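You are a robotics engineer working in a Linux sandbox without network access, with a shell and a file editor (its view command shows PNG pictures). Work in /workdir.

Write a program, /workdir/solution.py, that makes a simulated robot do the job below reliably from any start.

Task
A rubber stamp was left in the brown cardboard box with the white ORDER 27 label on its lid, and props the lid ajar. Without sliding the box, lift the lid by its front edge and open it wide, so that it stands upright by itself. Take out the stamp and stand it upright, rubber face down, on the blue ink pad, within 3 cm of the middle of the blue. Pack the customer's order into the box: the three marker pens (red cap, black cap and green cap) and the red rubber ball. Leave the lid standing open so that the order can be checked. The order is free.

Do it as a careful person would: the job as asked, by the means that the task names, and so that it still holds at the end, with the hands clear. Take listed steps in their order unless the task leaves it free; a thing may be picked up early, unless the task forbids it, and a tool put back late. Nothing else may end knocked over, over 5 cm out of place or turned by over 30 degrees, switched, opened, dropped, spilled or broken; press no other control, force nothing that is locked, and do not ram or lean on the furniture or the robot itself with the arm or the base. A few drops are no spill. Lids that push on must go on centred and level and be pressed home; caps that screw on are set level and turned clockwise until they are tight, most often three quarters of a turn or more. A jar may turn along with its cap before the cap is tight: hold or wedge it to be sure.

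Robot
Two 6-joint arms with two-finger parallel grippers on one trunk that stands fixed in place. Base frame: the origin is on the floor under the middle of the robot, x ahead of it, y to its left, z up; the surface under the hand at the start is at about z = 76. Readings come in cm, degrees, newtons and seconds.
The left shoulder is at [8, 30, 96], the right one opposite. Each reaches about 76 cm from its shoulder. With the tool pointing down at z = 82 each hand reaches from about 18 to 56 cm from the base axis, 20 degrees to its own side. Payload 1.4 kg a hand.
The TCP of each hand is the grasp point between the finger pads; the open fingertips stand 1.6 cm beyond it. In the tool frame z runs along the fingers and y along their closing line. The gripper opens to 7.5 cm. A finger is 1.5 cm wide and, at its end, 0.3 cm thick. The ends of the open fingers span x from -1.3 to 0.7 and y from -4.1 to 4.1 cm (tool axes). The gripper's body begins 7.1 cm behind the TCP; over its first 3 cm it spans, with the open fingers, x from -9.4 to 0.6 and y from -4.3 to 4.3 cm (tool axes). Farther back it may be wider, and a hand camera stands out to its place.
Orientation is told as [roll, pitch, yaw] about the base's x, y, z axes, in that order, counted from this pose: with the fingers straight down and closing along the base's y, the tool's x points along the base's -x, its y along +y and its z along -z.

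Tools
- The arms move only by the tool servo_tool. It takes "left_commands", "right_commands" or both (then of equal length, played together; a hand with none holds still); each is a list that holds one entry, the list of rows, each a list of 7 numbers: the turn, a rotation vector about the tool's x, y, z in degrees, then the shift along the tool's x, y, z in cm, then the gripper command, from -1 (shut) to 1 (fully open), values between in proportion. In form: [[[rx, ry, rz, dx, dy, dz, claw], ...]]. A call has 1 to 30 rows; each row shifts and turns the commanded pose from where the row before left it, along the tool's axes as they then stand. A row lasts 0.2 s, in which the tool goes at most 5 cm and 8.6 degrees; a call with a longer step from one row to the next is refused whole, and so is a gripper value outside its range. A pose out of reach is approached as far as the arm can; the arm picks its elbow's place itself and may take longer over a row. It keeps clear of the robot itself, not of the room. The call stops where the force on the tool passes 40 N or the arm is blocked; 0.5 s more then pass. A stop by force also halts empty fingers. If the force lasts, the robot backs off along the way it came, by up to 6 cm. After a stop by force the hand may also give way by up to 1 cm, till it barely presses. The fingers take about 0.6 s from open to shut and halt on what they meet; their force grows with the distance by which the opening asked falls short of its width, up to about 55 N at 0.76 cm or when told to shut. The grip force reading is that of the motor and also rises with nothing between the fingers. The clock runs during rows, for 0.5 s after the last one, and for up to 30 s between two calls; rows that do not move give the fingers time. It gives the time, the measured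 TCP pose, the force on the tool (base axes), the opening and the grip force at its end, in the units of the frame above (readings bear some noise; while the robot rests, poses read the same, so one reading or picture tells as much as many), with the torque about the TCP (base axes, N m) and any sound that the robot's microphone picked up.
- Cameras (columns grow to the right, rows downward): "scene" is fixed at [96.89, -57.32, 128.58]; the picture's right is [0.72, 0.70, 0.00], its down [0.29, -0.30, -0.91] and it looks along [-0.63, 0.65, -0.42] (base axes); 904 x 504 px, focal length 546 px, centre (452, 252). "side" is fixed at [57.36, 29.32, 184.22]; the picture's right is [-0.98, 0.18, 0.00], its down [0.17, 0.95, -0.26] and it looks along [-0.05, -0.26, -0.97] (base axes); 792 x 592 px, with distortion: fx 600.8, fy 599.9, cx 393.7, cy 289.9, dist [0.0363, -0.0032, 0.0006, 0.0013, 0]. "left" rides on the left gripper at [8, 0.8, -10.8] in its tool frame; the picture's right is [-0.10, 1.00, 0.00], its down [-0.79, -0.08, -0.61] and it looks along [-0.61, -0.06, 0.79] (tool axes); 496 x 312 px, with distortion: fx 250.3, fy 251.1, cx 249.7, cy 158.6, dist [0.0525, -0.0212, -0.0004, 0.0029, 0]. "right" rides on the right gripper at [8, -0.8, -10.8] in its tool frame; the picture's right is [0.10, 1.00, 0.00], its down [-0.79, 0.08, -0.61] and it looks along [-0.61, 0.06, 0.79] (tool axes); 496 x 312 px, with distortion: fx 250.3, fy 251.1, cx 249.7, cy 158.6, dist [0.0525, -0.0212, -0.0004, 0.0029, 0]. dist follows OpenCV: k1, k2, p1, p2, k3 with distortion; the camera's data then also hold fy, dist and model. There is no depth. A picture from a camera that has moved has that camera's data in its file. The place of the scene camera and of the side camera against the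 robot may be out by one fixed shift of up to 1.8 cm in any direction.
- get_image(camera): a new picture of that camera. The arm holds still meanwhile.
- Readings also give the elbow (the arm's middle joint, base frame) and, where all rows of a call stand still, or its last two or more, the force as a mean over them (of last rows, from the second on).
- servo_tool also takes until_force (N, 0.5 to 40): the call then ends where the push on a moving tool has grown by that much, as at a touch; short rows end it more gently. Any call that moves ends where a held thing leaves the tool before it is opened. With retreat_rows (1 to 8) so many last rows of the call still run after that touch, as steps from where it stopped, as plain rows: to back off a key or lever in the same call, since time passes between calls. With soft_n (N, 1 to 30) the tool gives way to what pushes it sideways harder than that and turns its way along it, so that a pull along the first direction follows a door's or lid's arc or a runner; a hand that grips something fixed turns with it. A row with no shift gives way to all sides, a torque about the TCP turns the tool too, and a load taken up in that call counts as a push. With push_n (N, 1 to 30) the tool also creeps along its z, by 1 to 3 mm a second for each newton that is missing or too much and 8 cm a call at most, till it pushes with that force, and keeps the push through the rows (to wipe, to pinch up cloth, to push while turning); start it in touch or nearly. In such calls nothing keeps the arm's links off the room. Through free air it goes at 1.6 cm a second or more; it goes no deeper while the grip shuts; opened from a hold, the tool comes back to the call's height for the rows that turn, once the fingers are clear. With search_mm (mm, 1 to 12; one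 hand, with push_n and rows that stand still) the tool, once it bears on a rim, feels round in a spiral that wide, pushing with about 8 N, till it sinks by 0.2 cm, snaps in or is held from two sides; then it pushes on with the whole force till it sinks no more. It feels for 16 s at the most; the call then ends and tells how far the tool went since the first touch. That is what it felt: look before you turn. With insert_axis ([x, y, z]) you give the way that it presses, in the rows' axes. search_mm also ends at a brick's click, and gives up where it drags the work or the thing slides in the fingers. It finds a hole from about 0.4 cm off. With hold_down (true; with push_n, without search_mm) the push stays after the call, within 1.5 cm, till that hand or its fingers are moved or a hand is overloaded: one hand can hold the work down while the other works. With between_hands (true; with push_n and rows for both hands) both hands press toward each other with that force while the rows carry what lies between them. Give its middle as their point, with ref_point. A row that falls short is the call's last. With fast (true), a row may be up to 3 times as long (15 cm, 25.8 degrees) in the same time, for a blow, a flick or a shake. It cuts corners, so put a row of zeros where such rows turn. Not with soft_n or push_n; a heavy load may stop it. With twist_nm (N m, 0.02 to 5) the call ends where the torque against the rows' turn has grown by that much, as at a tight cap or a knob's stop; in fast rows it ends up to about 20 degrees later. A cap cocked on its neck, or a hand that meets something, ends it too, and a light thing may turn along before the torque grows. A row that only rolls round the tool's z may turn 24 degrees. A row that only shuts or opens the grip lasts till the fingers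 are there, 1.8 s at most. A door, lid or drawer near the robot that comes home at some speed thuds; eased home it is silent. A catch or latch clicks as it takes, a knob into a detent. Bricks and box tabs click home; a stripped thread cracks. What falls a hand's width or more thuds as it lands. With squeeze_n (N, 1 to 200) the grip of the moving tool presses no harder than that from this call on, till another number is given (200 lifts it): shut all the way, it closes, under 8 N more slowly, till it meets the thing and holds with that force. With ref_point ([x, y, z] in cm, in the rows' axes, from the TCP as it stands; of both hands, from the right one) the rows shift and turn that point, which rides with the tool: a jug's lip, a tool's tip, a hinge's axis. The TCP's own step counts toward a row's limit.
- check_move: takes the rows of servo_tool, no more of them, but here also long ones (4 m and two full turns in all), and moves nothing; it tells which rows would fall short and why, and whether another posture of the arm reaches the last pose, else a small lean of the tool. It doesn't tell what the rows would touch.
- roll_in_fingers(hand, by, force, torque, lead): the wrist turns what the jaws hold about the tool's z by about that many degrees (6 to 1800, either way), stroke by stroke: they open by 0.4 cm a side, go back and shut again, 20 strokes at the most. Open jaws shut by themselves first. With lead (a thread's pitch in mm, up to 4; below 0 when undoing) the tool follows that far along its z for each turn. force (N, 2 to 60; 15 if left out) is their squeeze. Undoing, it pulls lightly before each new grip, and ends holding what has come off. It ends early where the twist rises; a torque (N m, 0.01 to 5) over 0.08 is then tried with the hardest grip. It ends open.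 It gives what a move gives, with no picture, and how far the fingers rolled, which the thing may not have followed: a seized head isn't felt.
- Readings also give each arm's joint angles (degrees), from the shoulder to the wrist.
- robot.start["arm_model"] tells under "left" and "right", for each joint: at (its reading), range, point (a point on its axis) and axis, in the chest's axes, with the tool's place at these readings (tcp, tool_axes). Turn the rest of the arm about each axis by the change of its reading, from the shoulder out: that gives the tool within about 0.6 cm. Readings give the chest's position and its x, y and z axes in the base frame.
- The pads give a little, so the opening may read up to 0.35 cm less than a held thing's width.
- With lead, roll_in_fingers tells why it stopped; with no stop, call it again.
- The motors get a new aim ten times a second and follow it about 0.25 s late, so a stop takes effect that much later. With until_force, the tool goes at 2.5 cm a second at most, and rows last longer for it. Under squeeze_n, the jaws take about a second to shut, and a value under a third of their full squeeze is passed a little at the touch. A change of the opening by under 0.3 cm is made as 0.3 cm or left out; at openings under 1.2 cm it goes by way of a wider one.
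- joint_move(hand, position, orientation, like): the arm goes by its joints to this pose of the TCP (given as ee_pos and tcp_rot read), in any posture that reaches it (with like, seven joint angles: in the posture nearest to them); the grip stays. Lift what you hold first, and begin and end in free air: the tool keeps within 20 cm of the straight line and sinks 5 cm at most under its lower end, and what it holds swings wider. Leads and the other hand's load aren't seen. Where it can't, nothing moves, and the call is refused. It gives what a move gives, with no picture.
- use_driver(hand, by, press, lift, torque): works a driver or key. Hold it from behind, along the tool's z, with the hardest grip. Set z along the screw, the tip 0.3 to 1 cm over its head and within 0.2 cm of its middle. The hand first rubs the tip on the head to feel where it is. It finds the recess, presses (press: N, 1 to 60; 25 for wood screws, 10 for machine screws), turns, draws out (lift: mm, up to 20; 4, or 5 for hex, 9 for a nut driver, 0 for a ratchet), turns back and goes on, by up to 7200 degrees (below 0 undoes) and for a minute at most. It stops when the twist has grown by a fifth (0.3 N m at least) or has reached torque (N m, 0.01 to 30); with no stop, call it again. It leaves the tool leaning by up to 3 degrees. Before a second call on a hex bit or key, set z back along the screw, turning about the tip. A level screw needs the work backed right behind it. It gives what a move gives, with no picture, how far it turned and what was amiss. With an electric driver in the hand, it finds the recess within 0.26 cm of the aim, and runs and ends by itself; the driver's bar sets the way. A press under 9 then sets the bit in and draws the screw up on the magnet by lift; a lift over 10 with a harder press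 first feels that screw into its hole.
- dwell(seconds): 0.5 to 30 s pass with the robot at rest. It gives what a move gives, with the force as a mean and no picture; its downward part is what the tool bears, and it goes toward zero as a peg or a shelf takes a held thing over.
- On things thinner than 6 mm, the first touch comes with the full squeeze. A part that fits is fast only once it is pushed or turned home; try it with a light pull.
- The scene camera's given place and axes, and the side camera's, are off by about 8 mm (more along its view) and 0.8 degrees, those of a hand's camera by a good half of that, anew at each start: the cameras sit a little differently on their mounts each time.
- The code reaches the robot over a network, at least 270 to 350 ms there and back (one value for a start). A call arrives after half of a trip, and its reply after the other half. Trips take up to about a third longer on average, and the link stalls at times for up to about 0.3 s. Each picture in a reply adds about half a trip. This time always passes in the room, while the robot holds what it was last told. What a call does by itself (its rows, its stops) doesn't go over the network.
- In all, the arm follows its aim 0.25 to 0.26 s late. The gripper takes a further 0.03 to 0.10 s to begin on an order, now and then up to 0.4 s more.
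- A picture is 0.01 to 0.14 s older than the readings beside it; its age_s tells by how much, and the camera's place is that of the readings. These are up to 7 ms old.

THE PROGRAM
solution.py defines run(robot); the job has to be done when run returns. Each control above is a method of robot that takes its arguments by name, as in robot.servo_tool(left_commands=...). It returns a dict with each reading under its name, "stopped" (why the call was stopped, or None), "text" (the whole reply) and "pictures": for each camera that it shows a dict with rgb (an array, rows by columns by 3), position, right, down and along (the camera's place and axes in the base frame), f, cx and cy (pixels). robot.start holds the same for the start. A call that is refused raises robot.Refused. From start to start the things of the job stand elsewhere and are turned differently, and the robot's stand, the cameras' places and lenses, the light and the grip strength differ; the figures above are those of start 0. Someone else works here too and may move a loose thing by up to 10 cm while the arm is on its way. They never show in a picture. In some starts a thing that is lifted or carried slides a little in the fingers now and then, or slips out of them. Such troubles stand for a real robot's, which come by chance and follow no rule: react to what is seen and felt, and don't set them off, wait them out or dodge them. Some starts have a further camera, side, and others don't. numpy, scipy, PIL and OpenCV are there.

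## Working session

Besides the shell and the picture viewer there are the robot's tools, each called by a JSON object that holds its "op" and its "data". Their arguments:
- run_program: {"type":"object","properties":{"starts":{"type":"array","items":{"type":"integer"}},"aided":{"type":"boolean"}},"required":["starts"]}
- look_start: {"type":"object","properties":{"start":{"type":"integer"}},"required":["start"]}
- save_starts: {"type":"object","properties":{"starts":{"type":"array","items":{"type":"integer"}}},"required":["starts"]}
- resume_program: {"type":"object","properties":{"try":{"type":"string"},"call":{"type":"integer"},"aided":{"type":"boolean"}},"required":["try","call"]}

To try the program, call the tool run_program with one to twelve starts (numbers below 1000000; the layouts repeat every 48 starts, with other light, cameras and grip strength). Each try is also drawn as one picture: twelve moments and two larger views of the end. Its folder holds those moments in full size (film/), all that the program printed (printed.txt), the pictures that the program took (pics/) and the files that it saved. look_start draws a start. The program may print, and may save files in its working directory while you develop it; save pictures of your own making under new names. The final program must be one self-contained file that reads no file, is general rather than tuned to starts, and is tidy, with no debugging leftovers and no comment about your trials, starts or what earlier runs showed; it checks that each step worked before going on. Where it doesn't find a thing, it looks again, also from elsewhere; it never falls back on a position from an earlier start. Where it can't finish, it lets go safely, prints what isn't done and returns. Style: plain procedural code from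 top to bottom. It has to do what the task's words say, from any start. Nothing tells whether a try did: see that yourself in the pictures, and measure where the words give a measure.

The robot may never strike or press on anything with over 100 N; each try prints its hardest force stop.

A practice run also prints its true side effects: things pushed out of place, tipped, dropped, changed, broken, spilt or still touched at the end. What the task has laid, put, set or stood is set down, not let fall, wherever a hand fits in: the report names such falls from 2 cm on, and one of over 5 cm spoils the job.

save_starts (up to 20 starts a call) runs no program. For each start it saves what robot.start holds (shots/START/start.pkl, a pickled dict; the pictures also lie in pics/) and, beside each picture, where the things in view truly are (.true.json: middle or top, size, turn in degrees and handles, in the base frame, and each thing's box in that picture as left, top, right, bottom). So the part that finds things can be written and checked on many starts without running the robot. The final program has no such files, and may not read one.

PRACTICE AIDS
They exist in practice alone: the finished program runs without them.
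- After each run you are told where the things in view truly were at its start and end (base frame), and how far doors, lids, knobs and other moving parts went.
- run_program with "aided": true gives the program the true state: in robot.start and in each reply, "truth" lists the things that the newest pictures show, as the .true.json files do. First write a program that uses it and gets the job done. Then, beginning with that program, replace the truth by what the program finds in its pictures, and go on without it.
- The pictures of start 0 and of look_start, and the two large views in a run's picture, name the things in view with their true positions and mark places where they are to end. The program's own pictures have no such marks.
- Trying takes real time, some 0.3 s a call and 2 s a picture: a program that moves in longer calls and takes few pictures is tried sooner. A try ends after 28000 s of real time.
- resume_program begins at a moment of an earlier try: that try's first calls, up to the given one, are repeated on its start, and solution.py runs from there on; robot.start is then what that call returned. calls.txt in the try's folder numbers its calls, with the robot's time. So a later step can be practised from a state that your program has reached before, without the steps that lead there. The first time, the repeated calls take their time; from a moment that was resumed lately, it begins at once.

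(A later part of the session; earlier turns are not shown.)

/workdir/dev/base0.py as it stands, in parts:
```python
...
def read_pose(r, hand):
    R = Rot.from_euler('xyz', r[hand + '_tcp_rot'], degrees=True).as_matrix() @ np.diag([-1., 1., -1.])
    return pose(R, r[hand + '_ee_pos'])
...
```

```bash
mkdir -p /workdir/src; cd /workdir/src; cat > a_geom.py <<'E'
"""Open the order box, stand the stamp on the ink pad, pack three pens and a ball."""
import itertools

import cv2
import numpy as np
from scipy.ndimage import map_coordinates
from scipy.spatial.transform import Rotation

TABLE = 76.0
UP = np.array([0.0, 0.0, 1.0])
SIDE = {'right': -1, 'left': 1}
OPEN = 7.5

# What the program knows so far: the last reply, the two hands, the box and the loose things.
S = {}


class Trouble(Exception):
    """A step did not work; the text says what was seen or felt."""


# ---------------------------------------------------------------- geometry

def unit(v):
    v = np.asarray(v, float)
    return v / np.maximum(np.linalg.norm(v, axis=-1, keepdims=True), 1e-9)


def rot(v):
    return Rotation.from_rotvec(np.array(v, float), degrees=True).as_matrix()


def rotvec(R):
    return Rotation.from_matrix(R).as_rotvec(degrees=True)


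def pose(R, p):
    R, p = np.asarray(R, float), np.asarray(p, float)
    T = np.zeros(np.broadcast_shapes(R.shape[:-2], p.shape[:-1]) + (4, 4))
    T[..., :3, :3], T[..., :3, 3], T[..., 3, 3] = R, p, 1
    return T


def twist(x):
    """Pose from a rotation vector (degrees) and a shift."""
    return pose(rot(x[:3]), x[3:6])


def untwist(T):
    return np.r_[rotvec(T[:3, :3]), T[:3, 3]]


def level(x, y, yaw, z=TABLE):
    return pose(rot([0, 0, yaw]), [x, y, z])


def yaw_of(T):
    return np.degrees(np.arctan2(T[1, 0], T[0, 0]))


def inv(T):
    return np.linalg.inv(T)


def apply(T, P):
    return np.asarray(P, float) @ np.swapaxes(T[..., :3, :3], -1, -2) + (T[..., None, :3, 3] if T.ndim > 2 else T[:3, 3])


def shifted(T, d):
    return pose(T[..., :3, :3], T[..., :3, 3] + d)


def tool_axes(heading, tilt, roll):
    """Tool leaning by tilt from straight down towards heading, then rolled about its own axis."""
    angles = np.stack(np.broadcast_arrays(heading, -np.asarray(tilt), roll), -1)
    return Rotation.from_euler('ZYZ', angles, degrees=True).as_matrix() @ np.diag([-1.0, 1.0, -1.0])


def line(A, B, step=1.0, turn=3.0):
    """Poses along the straight way from A (left out) to B."""
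    v, d = rotvec(A[:3, :3].T @ B[:3, :3]), B[:3, 3] - A[:3, 3]
    n = max(1, int(np.ceil(max(np.linalg.norm(d) / step, np.linalg.norm(v) / turn))))
    t = np.arange(1, n + 1)[:, None] / n
    return pose(A[:3, :3] @ rot(t * v), A[:3, 3] + t * d)


def solve(residual, x, spread, soft, rounds=4):
    """Robust least squares with a zero-mean prior; returns x, the residuals and what the data tell about x."""
    x, prior = np.array(x, float), np.diag(1 / np.asarray(spread, float) ** 2)
    for _ in range(rounds):
        r = residual(x)
        J = np.stack([(residual(x + e) - r) / 1e-3 for e in np.eye(len(x)) * 1e-3], -1)
        step = np.zeros(len(x))
        for _ in range(4):
            Jw = J / (1 + ((r + J @ step) / soft) ** 2)[:, None]
            step = -np.linalg.solve(Jw.T @ J + prior, Jw.T @ r + prior @ x)
        x += step
    return x, residual(x), Jw.T @ J


# ---------------------------------------------------------------- arm kinematics

UPPER_ARM, FOREARM, ELBOW_BEND, WRIST_LINK = 26.4, 25.23, np.radians(13.76), 7.4
WRIST_TO_TCP = np.array([4.40, 0.0, 16.63])
JOINT_LOW = np.array([-100.0, -60.0, 27.0, -88.0, -88.0, -118.0])
JOINT_HIGH = np.array([100.0, 110.0, 170.0, 88.0, 88.0, 118.0])
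FRICTION_LAG = np.array([0.22, 0.7, 0.45, 0.38, 0.3, 0.26])


def arm_root(hand):
    return np.array([6.0, 30.0 * SIDE[hand], 96.0])


def joints(hand, T):
    """Six joint angles for tool poses; beyond the reach the elbow angle falls below its range."""
    R = T[..., :3, :3]
    W = T[..., :3, 3] - R @ WRIST_TO_TCP - arm_root(hand)
    swing = np.arctan2(W[..., 1], W[..., 0])
    c, s = np.cos(swing)[..., None], np.sin(swing)[..., None]
    ahead, across = c * R[..., 0, :] + s * R[..., 1, :], c * R[..., 1, :] - s * R[..., 0, :]
    pitch = (np.arctan2(ahead[..., 2], R[..., 2, 2]) + np.pi / 2) % (2 * np.pi) - np.pi / 2
    r = np.hypot(W[..., 0], W[..., 1]) - 2 - WRIST_LINK * np.sin(pitch)
    z = W[..., 2] - WRIST_LINK * np.cos(pitch)
    fold = np.arccos(np.clip((r * r + z * z - UPPER_ARM ** 2 - FOREARM ** 2) / (2 * UPPER_ARM * FOREARM), -1, 1))
    lift = np.arctan2(r, z) - np.arctan2(FOREARM * np.sin(fold), UPPER_ARM + FOREARM * np.cos(fold))
    return np.degrees(np.stack([swing, lift, fold + ELBOW_BEND, pitch - lift - fold - ELBOW_BEND,
                                -np.arcsin(np.clip(across[..., 2], -1, 1)),
                                np.arctan2(across[..., 0], across[..., 1])], -1))


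def arm_points(hand, q):
    """Elbow, wrist joint and wrist centre."""
    a = np.radians(q)
    bends = np.stack([a[..., 1], a[..., 1] + a[..., 2] - ELBOW_BEND, a[..., 1] + a[..., 2] + a[..., 3]], -1)
    links = np.array([UPPER_ARM, FOREARM, WRIST_LINK])
    r, z = 2 + np.cumsum(links * np.sin(bends), -1), np.cumsum(links * np.cos(bends), -1)
    return arm_root(hand) + np.stack([r * np.cos(a[..., :1]), r * np.sin(a[..., :1]), z], -1)


def tool_at(hand, q):
    q = np.asarray(q, float)
    R = (Rotation.from_euler('ZYX', np.stack([q[..., 0], q[..., 1:4].sum(-1), q[..., 4]], -1), degrees=True).as_matrix()
         @ rot(q[..., 5:6] * UP))
    return pose(R, arm_points(hand, q)[..., 2, :] + R @ WRIST_TO_TCP)


def slack(hand, T):
    """Degrees left to the nearest joint limit."""
    q = joints(hand, T) - S[hand]['offset']
    return np.minimum(q - JOINT_LOW, JOINT_HIGH - q).min(-1)


E
cat > c_cam.py <<'E'
# ---------------------------------------------------------------- pictures

def camera(picture):
    R = Rotation.from_matrix(np.array([picture['right'], picture['down'], picture['along']], float).T).as_matrix()
    K = np.array([[picture['f'], 0, picture['cx']], [0, picture.get('fy', picture['f']), picture['cy']], [0, 0, 1.0]])
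    rgb = np.asarray(picture['rgb'])[..., :3].astype(np.float32)
    return {'T': pose(R, picture['position']), 'K': K, 'dist': np.array(picture.get('dist', np.zeros(5)), float),
            'rgb': cv2.GaussianBlur(rgb, (0, 0), 0.6), 'hidden': np.zeros(rgb.shape[:2], bool), 'hand': None}


def project(cam, P, T=None):
    """Pixels of points; T stands in for the camera's own pose."""
    Q = apply(inv(cam['T'] if T is None else T), P)
    depth = np.maximum(Q[..., 2], 1e-3)
    x, y = Q[..., 0] / depth, Q[..., 1] / depth
    k1, k2, p1, p2, k3 = cam['dist']
    r2 = np.minimum(x * x + y * y, 2.0)
    gain = 1 + r2 * (k1 + r2 * (k2 + r2 * k3))
    near = x * x + y * y < 2.0
    u = x * gain + near * (2 * p1 * x * y + p2 * (r2 + 2 * x * x))
    v = y * gain + near * (p1 * (r2 + 2 * y * y) + 2 * p2 * x * y)
    K = cam['K']
    return np.clip(np.stack([K[0, 0] * u + K[0, 2], K[1, 1] * v + K[1, 2]], -1), -5000, 5000)


def rays(cam, uv):
    flat = cv2.undistortPoints(np.asarray(uv, float).reshape(-1, 1, 2), cam['K'], cam['dist']).reshape(-1, 2)
    return unit(np.c_[flat, np.ones(len(flat))] @ cam['T'][:3, :3].T)


def on_plane(cam, uv, z):
    d, eye = rays(cam, uv), cam['T'][:3, 3]
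    return eye + d * (z - eye[2]) / np.minimum(d[:, 2:], -1e-3)


def in_view(cam, uv, margin=3):
    """Which pixels lie inside the picture and are not covered by the gripper."""
    h, w = cam['hidden'].shape
    u, v = np.round(uv[..., 0]).astype(int), np.round(uv[..., 1]).astype(int)
    inside = (u >= margin) & (u < w - margin) & (v >= margin) & (v < h - margin)
    return inside & ~cam['hidden'][v.clip(0, h - 1), u.clip(0, w - 1)]


def sample(image, uv):
    at = [uv[..., 1], uv[..., 0]]
    if image.ndim == 2:
        return map_coordinates(image, at, order=1, mode='nearest')
    return np.stack([map_coordinates(image[..., k], at, order=1, mode='nearest') for k in range(image.shape[2])], -1)


def top_view(cam, z, centre, half, cell):
    """The picture redrawn on a level plane: colours, where they are valid, and the place of each cell."""
    steps = np.arange(-half, half + cell / 2, cell)
    P = np.stack(np.broadcast_arrays(centre[0] + steps[:, None], centre[1] + steps[None, :], z), -1)
    uv = project(cam, P)
    flat = uv.astype(np.float32)
    return cv2.remap(cam['rgb'], flat[..., 0], flat[..., 1], cv2.INTER_LINEAR), in_view(cam, uv, 1), P


def warmth(rgb):
    return (rgb[..., 0] - rgb[..., 2]) / (rgb.sum(-1) + 30)


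def wire(segments, spacing):
    """Points, directions and outward normals along (start, end, normal) segments."""
    P, D, N = [], [], []
    for a, b, normal in segments:
        a, b = np.array(a, float), np.array(b, float)
        n = max(1, int(np.linalg.norm(b - a) / spacing))
        P.append(a + (b - a) * (np.arange(n)[:, None] + 0.5) / n)
        D.append(np.tile(unit(b - a), (n, 1)))
        N.append(np.tile(unit(normal), (n, 1)))
    return np.vstack(P), np.vstack(D), np.vstack(N)


def match_edges(cam, image, T, P, D, reach, least=4.0):
    """Across each model edge point, the strongest edge within reach pixels: found, pixel, normal."""
    uv = project(cam, P, T)
    along = unit(project(cam, P + 0.1 * D, T) - uv)
    normal = along[:, ::-1] * [1, -1]
    offsets = np.arange(-reach - 0.5, reach + 0.51, 0.25)
    Q = uv[:, None] + normal[:, None] * offsets[:, None]
    profile = sum(sample(image, Q + along[:, None] * e) for e in (-1.5, 0, 1.5)).reshape(len(P), len(offsets), -1) / 3
    strength = np.linalg.norm(profile[:, 4:] - profile[:, :-4], axis=-1)
    offsets = offsets[2:-2]
    peak = (strength[:, 1:-1] >= strength[:, 2:]) & (strength[:, 1:-1] >= strength[:, :-2])
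    best = 1 + (peak * strength[:, 1:-1] * np.exp(-0.5 * (offsets[1:-1] / reach) ** 2)).argmax(1)
    rows = np.arange(len(P))
    hit = uv + normal * offsets[best][:, None]
    return peak[rows, best - 1] & (strength[rows, best] > least) & in_view(cam, hit), hit, normal


E
cd ../dev; cat > fing2.py <<'E'
exec(open('../src/a_geom.py').read()); exec(open('../src/c_cam.py').read())
import pickle
from base0 import read_pose
def model(g):
    ay,ky,oy,kz,iy,ix,tz=g; s=[]
    for k in(-1,1):
        f=lambda x,y,z:[x,k*(3.75+y),z]
        s+=[(f(.62,ay,1.3),f(.52,ky-.05,kz+.3),UP),(f(.52,ky+.1,kz-.3),f(.65,oy-.1,-5.1),UP),(f(-.7,iy,1.2),f(ix,.2,-2.6),UP),(f(.3,0,tz),f(.3,.3,tz),UP),(f(.3,0,tz),f(.3,.3,tz),UP),(f(.3,0,tz),f(.3,.3,tz),UP)]
    P=[];D=[]
    for (a,b,_),n in zip(s,[5,10,10,1,1,1]*2):
        a,b=np.array(a),np.array(b); P.append(a+(b-a)*(np.arange(n)[:,None]+.5)/n); D.append(np.tile(unit(b-a),(n,1)))
    return np.vstack(P),np.vstack(D)
g=np.array([.33,.8,2.35,-1.0,.05,-3.5,1.6])
V=[]
for s in range(48):
    d=pickle.load(open(f'../shots/{s}/start.pkl','rb'))
    for h in SIDE:
        c=camera(d['pictures'][h]); c['T']=inv(read_pose(d,h))@c['T']; c['img']=60*np.log(c['rgb']+20); V.append(dict(c=c,x=np.zeros(6),h=h,s=s))
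print(np.std([v['c']['T'][:3,3] for v in V if v['h']=='right'],0),np.mean([v['c']['T'][:3,3] for v in V if v['h']=='right'],0),np.std([v['c']['K'][0,0] for v in V]))
sp=np.r_[[.35]*3,[.3]*3]
P,D=model(g)
for v in V:
    c=v['c']; best=[]; L=cv2.GaussianBlur(c['img'].mean(-1),(0,0),1.2); gx=cv2.Sobel(L,5,1,0)/8; gy=cv2.Sobel(L,5,0,1)/8
    X=np.stack(np.meshgrid(*[np.arange(-.9,.91,.1)]*2,np.arange(-.9,.91,.15)),-1).reshape(-1,3)
    T=c['T']@pose(np.eye(3),X); uv=project(c,P,T); al=unit(project(c,P+.1*D)-project(c,P))
    sc=np.minimum(np.abs(sample(gx,uv)*al[:,1]-sample(gy,uv)*al[:,0]),4).sum(1); v['x'][3:]=X[sc.argmax()]
for reach in(3,2,2,1.5,1.5):
    P,D=model(g); A=np.diag(1/np.array([.1,.1,.1,.1,.03,.3,.02])**2); b=A@(g-[.33,.8,2.35,-1.0,.05,-3.5,1.6])
    for v in V:
        c=v['c']; ok,q,n=match_edges(c,c['img'],c['T']@twist(v['x']),P,D,reach,2)
        f=lambda x,g=g:((project(c,model(g)[0],c['T']@twist(x))-q)*n).sum(1)[ok]/.6
        v['x'],r,H=solve(f,v['x'],sp,1.5,2); v['in']=(np.abs(r)<1.2).mean()*ok.mean()
        if v['in']<.6: continue
        w=1/(1+(r/1.5)**2); Jg=np.stack([(f(v['x'],g+e)-r)/1e-3 for e in np.eye(7)*1e-3],-1); Jx=np.stack([(f(v['x']+e)-r)/1e-3 for e in np.eye(6)*1e-3],-1)
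        Hx=np.linalg.inv(H+np.diag(1/sp**2)); Hg=Jg.T@(Jx*w[:,None]); A+=Jg.T@(Jg*w[:,None])-Hg@Hx@Hg.T; b+=Jg.T@(w*r)
    g=g-np.linalg.solve(A,b); print(g.round(2),np.percentile([v['in'] for v in V],[10,50,90]).round(2))
for h in SIDE:
    X=np.array([v['x'] for v in V if v['h']==h and v['in']>.6]); print(h,len(X),X.mean(0).round(2),X.std(0).round(2))
print([(v['s'],v['h'],v['x'].round(2).tolist()) for v in V if v['s'] in(0,2,3)])
E
time python3 fing2.py
```

```text
[0.08017794 0.09166681 0.02006089] [  7.98339202  -0.77881696 -10.72973952] 2.842170943040401e-14
[ 0.25  0.78  2.35 -1.16  0.   -4.08  1.7 ] [0.72 0.8  0.87]
[ 0.21  0.76  2.33 -1.19 -0.03 -4.22  1.69] [0.76 0.86 0.93]
[ 0.22  0.76  2.33 -1.19 -0.01 -4.2   1.69] [0.87 0.93 0.98]
[ 0.22  0.76  2.32 -1.2  -0.01 -4.19  1.69] [0.89 0.95 1.  ]
[ 0.22  0.76  2.32 -1.2  -0.01 -4.19  1.69] [0.88 0.95 0.98]
right 48 [-0.07 -0.1   0.05  0.    0.19 -0.03] [0.27 0.22 0.25 0.3  0.24 0.45]
left 48 [-0.04  0.    0.01 -0.01  0.15 -0.18] [0.26 0.22 0.25 0.24 0.27 0.53]
[(0, 'right', [0.12, -0.06, -0.21, 0.09, 0.65, -0.69]), (0, 'left', [-0.33, 0.41, 0.65, 0.03, 0.11, -0.81]), (2, 'right', [-0.33, 0.14, 0.62, 0.27, -0.17, -0.68]), (2, 'left', [0.33, -0.01, 0.18, 0.23, 0.37, -0.74]), (3, 'right', [-0.08, -0.12, -0.1, -0.13, 0.17, 0.28]), (3, 'left', [-0.44, -0.22, -0.26, 0.06, 0.42, 0.48])]
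real	0m5.695s
user	0m5.445s
sys	0m0.404s
```

```bash
cd /workdir/src; cat > d_box.py <<'E'
# ---------------------------------------------------------------- the box and its lid
# Box frame: origin in the middle of the hinge, x from the front to the back, z up.

LID_AJAR, LID_WIDE = 7.7, 98.0
LID_TOP, LID_FRONT, LID_BACK, LID_HALF = 6.17, -23.75, -0.65, 11.5
LID_EDGE = np.array([-24.4, 0.0, 0.12])
LID_SKIRT = 12.93
LABEL_MIDDLE, LABEL_HALF = np.array([-12.2, 0.0, LID_TOP]), (2.53, 5.52)
TRAY_FRONT, TRAY_HALF, TRAY_WALL = -22.93, 11.05, 5.0


def hinge(angle):
    return pose(rot([0, angle, 0]), [0, 0, 0])


def box_wire(angle):
    """Edges of the nearly shut box in the box frame, and which of them belong to the label."""
    x, (a, b) = LABEL_MIDDLE[0], LABEL_HALF
    label = [s for k in (-1, 1) for s in (([x - a + 0.4, k * b, LID_TOP], [x + a - 0.4, k * b, LID_TOP], UP),
                                          ([x + k * a, 0.4 - b, LID_TOP], [x + k * a, b - 0.4, LID_TOP], UP))]
    lid = [([LID_FRONT, -11, LID_TOP], [LID_FRONT, 11, LID_TOP], [-0.6, 0, 1]),
           ([LID_BACK, -11, LID_TOP], [LID_BACK, 11, LID_TOP], UP),
           (LID_EDGE - [0, 8.5, 0], LID_EDGE + [0, 8.5, 0], [-1, 0, 0.1])]
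    tray = [([TRAY_FRONT, -10.5, 0], [TRAY_FRONT, 10.5, 0], [-1, 0, -0.45])]
    for k in (-1, 1):
        lid += [([LID_FRONT + 0.5, k * LID_HALF, LID_TOP], [LID_BACK - 0.5, k * LID_HALF, LID_TOP], [0, 0.4 * k, 1]),
                ([-20, k * LID_SKIRT, 0.33], [-6, k * LID_SKIRT, 0.33], [0, k, 0.25])]
    parts, H = [wire(label, 0.8), wire(lid, 1.2), wire(tray, 1.2)], hinge(angle)[:3, :3]
    P, D, N = (np.vstack([parts[0][i] @ H.T, parts[1][i] @ H.T, parts[2][i]]) for i in range(3))
    return P, D, N, np.arange(len(P)) < len(parts[0][0])


def seen_wire(cam, T, B, model):
    P, D, N, special = model
    P, D, N = apply(B, P), D @ B[:3, :3].T, N @ B[:3, :3].T
    facing = (unit(T[:3, 3] - P) * N).sum(1) > 0.08
    facing &= apply(inv(T), P)[:, 2] > 4
    return P[facing], D[facing], special[facing]


def align(cam, B, model, turn, shift):
    """Coarse search for the camera pose that lays the model's edges on those of the picture."""
    grey = cv2.GaussianBlur(np.log(cam['rgb'][..., 0] + 25), (0, 0), 1.5)
    gx, gy = (cv2.Sobel(grey, cv2.CV_32F, i, 1 - i) / 8 for i in (1, 0))
    P, D, _ = seen_wire(cam, cam['T'], B, model)
    f, distance = cam['K'][0, 0], np.linalg.norm(P.mean(0) - cam['T'][:3, 3])
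    span = 2 * int(min(24, f * (np.radians(turn) + shift / distance) / 2 + 1))
    moves = np.stack(np.meshgrid(*[np.arange(-span, span + 1, 2)] * 2), -1).reshape(-1, 1, 2)
    best = (-np.inf, None)
    for roll, ahead in itertools.product(np.arange(-int(turn / 1.5), int(turn / 1.5) + 1) * 1.5, (-0.5, 0, 0.5)):
        T = cam['T'] @ twist(np.array([0, 0, roll, 0, 0, ahead * shift]))
        uv = project(cam, P, T)
        d = unit(project(cam, P + 0.1 * D, T) - uv)
        Q = np.round(uv + moves).astype(int)
        u, v = Q[..., 0].clip(0, grey.shape[1] - 1), Q[..., 1].clip(0, grey.shape[0] - 1)
        across = np.minimum(np.abs(gx[v, u] * d[:, 1] - gy[v, u] * d[:, 0]), 0.04)
        along = np.minimum(np.abs(gx[v, u] * d[:, 0] + gy[v, u] * d[:, 1]), 0.04)
        score = ((across - 0.5 * along) * in_view(cam, Q)).sum(1)
        if score.max() > best[0]:
            best = (score.max(), uv + moves[score.argmax()])
    ok = in_view(cam, best[1])
    if ok.sum() < 10:
        return np.zeros(6)
    return solve(lambda x: (project(cam, P[ok], cam['T'] @ twist(x)) - best[1][ok]).ravel() / 6,
                 np.zeros(6), [turn / 2] * 3 + [shift / 2] * 3, 3, 3)[0]


def fit_box(cam, B, model, turn, shift):
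    """Camera pose at which the box at B fits the picture; turn and shift are the largest errors expected."""
    x = align(cam, B, model, turn, shift)
    warm = 2 * (cam['rgb'][..., 0] - cam['rgb'][..., 2])
    for reach in (5, 4, 3, 2, 1.5):
        T = cam['T'] @ twist(x)
        P, D, special = seen_wire(cam, T, B, model)
        shown = in_view(cam, project(cam, P, T))
        if shown.sum() < 20:
            return None
        P, D, special = P[shown], D[shown], special[shown]
        ok, hit, normal = match_edges(cam, cam['rgb'], T, P, D, reach)
        if special.any():
            ok[special], hit[special], _ = match_edges(cam, warm, T, P[special], D[special], reach)
        x, r, H = solve(lambda x: ((project(cam, P, cam['T'] @ twist(x)) - hit) * normal).sum(1) * ok / 0.8,
                        x, [turn / 2] * 3 + [shift / 2] * 3, reach / 2.5, 2)
    good = ok & (np.abs(r) < 1.1)
    return {'T': cam['T'] @ twist(x), 'info': H, 'count': good.sum(), 'share': good.mean()}


def label_spots(cam):
    """Places and turns of pale patches of the label's size on brown card, best first."""
    cell, spots = 0.4, []
    rgb, valid, P = top_view(cam, TABLE + 7.8, (55, 0), 72, cell)
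    warm, grey = (warmth(rgb) * valid).astype(np.float32), np.log(rgb.mean(-1) + 20)
    busy = np.abs(grey - cv2.GaussianBlur(grey, (0, 0), 3))
    u, v = np.mgrid[-28:29, -28:29] * cell
    for yaw in np.radians(np.arange(-90, 90, 10)):
        a, b = np.abs(u * np.cos(yaw) + v * np.sin(yaw)), np.abs(v * np.cos(yaw) - u * np.sin(yaw))
        inner = (a < LABEL_HALF[0]) & (b < LABEL_HALF[1])
        ring = (a < LABEL_HALF[0] + 3.5) & (b < LABEL_HALF[1] + 3) & ((a > LABEL_HALF[0] + 0.7) | (b > LABEL_HALF[1] + 0.7))

        def mean(image, mask):
            return cv2.filter2D(image, -1, (mask / mask.sum()).astype(np.float32))
        around = mean(warm, ring)
        score = around - mean(warm, inner) - 1.5 * np.sqrt(np.maximum(mean(warm * warm, ring) - around ** 2, 0))
        score *= (mean(busy, inner) > 0.04) & (mean(grey, inner) > mean(grey, ring) - 0.4) & valid
        for i, j in np.argwhere((score > 0.004) & (score == cv2.dilate(score, np.ones((15, 15))))):
            spots.append((score[i, j], P[i, j], np.degrees(yaw)))
    kept = []
    for _, p, yaw in sorted(spots, key=lambda s: -s[0]):
        if all(np.linalg.norm(p - other) > 6 for other, _ in kept):
            kept.append((p, yaw))
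    return kept[:3]


def spot_box(cam):
    """The labelled box in one picture, its front towards the robot: (edge points that fit, box frame) or None."""
    found, model = [], box_wire(LID_AJAR)
    for p, yaw in label_spots(cam):
        yaw += 180 * (level(0, 0, yaw)[:3, 0] @ p < 0)
        B = level(0, 0, yaw, TABLE + 0.1)
        B[:2, 3] = (p - apply(B @ hinge(LID_AJAR), LABEL_MIDDLE))[:2]
        middle = apply(B, [-12, 0, 8])
        for extra in (0, -5, 5):
            guess = shifted(pose(rot([0, 0, extra]), [0, 0, 0]) @ shifted(B, -middle), middle)
            fit = fit_box(cam, guess, model, *((8, 3) if cam['hand'] else (3, 3)))
            if fit and fit['count'] > 55 and fit['share'] > 0.6:
                seen = cam['T'] @ inv(fit['T']) @ guess
                B2 = level(0, 0, yaw_of(seen), TABLE + 0.1)
                B2[:2, 3] = (on_plane(cam, project(cam, apply(seen, [[-12, 0, 8]])), TABLE + 8.1)[0] - apply(B2, [-12, 0, 8]))[:2]
                found.append((fit['count'], B2))
                break
    return max(found, key=lambda f: f[0], default=None)


E
cd ../dev; cat > lib.py <<'E'
import glob,pickle,json,time
for f in sorted(glob.glob('/workdir/src/*.py')): exec(compile(open(f).read(),f,'exec'))
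def truth(s, cam=None):
    out={}
    for c in ([cam] if cam else ['side','scene','left','right']):
        try: j=json.load(open(f'/workdir/shots/{s}/pics/000_{c}.true.json'))
        except FileNotFoundError: continue
        for t in j['things']: out[(t['name'],tuple(t.get('centre',t.get('top'))))]=t
    return list(out.values())
def box_truth(th):
    t=[t for t in th if t['name']=='box lid' and t['now']>3][0]
    return pose(rot([0,0,np.degrees(np.arctan2(-t['axis'][0],t['axis'][1]))]),t['pivot'])
def start(s): return pickle.load(open(f'/workdir/shots/{s}/start.pkl','rb'))
np.set_printoptions(suppress=True,precision=2,linewidth=160)
E
cat > t_box.py <<'E'
from lib import *
E=[];t=time.time()
for s in range(48):
    d=start(s); B=box_truth(truth(s))
    for cn in('scene','side'):
        c=camera(d['pictures'][cn]); f=spot_box(c)
        if f is None: print(s,cn,'none',label_spots(c),B[:3,3]); continue
        e=np.r_[f[1][:2,3]-B[:2,3],yaw_of(f[1])-yaw_of(B),f[0]]; E.append(e)
        if np.abs(e[:3]).max()>3.5: print(s,cn,e)
print(np.std(E,0),np.min(E,0),time.time()-t)
E
python3 t_box.py
```

```text
5 scene [-0.55 -4.7  -0.02 99.  ]
19 scene [-1.5   2.05  4.87 85.  ]
28 scene [ -3.6   -1.26   1.01 107.  ]
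34 scene [ 0.84  3.76  0.13 99.  ]
47 scene [ -0.93 -12.02   0.13  99.  ]
[ 1.23  1.91  0.67 14.07] [ -3.6  -12.02  -2.57  85.  ] 154.75238037109375
```

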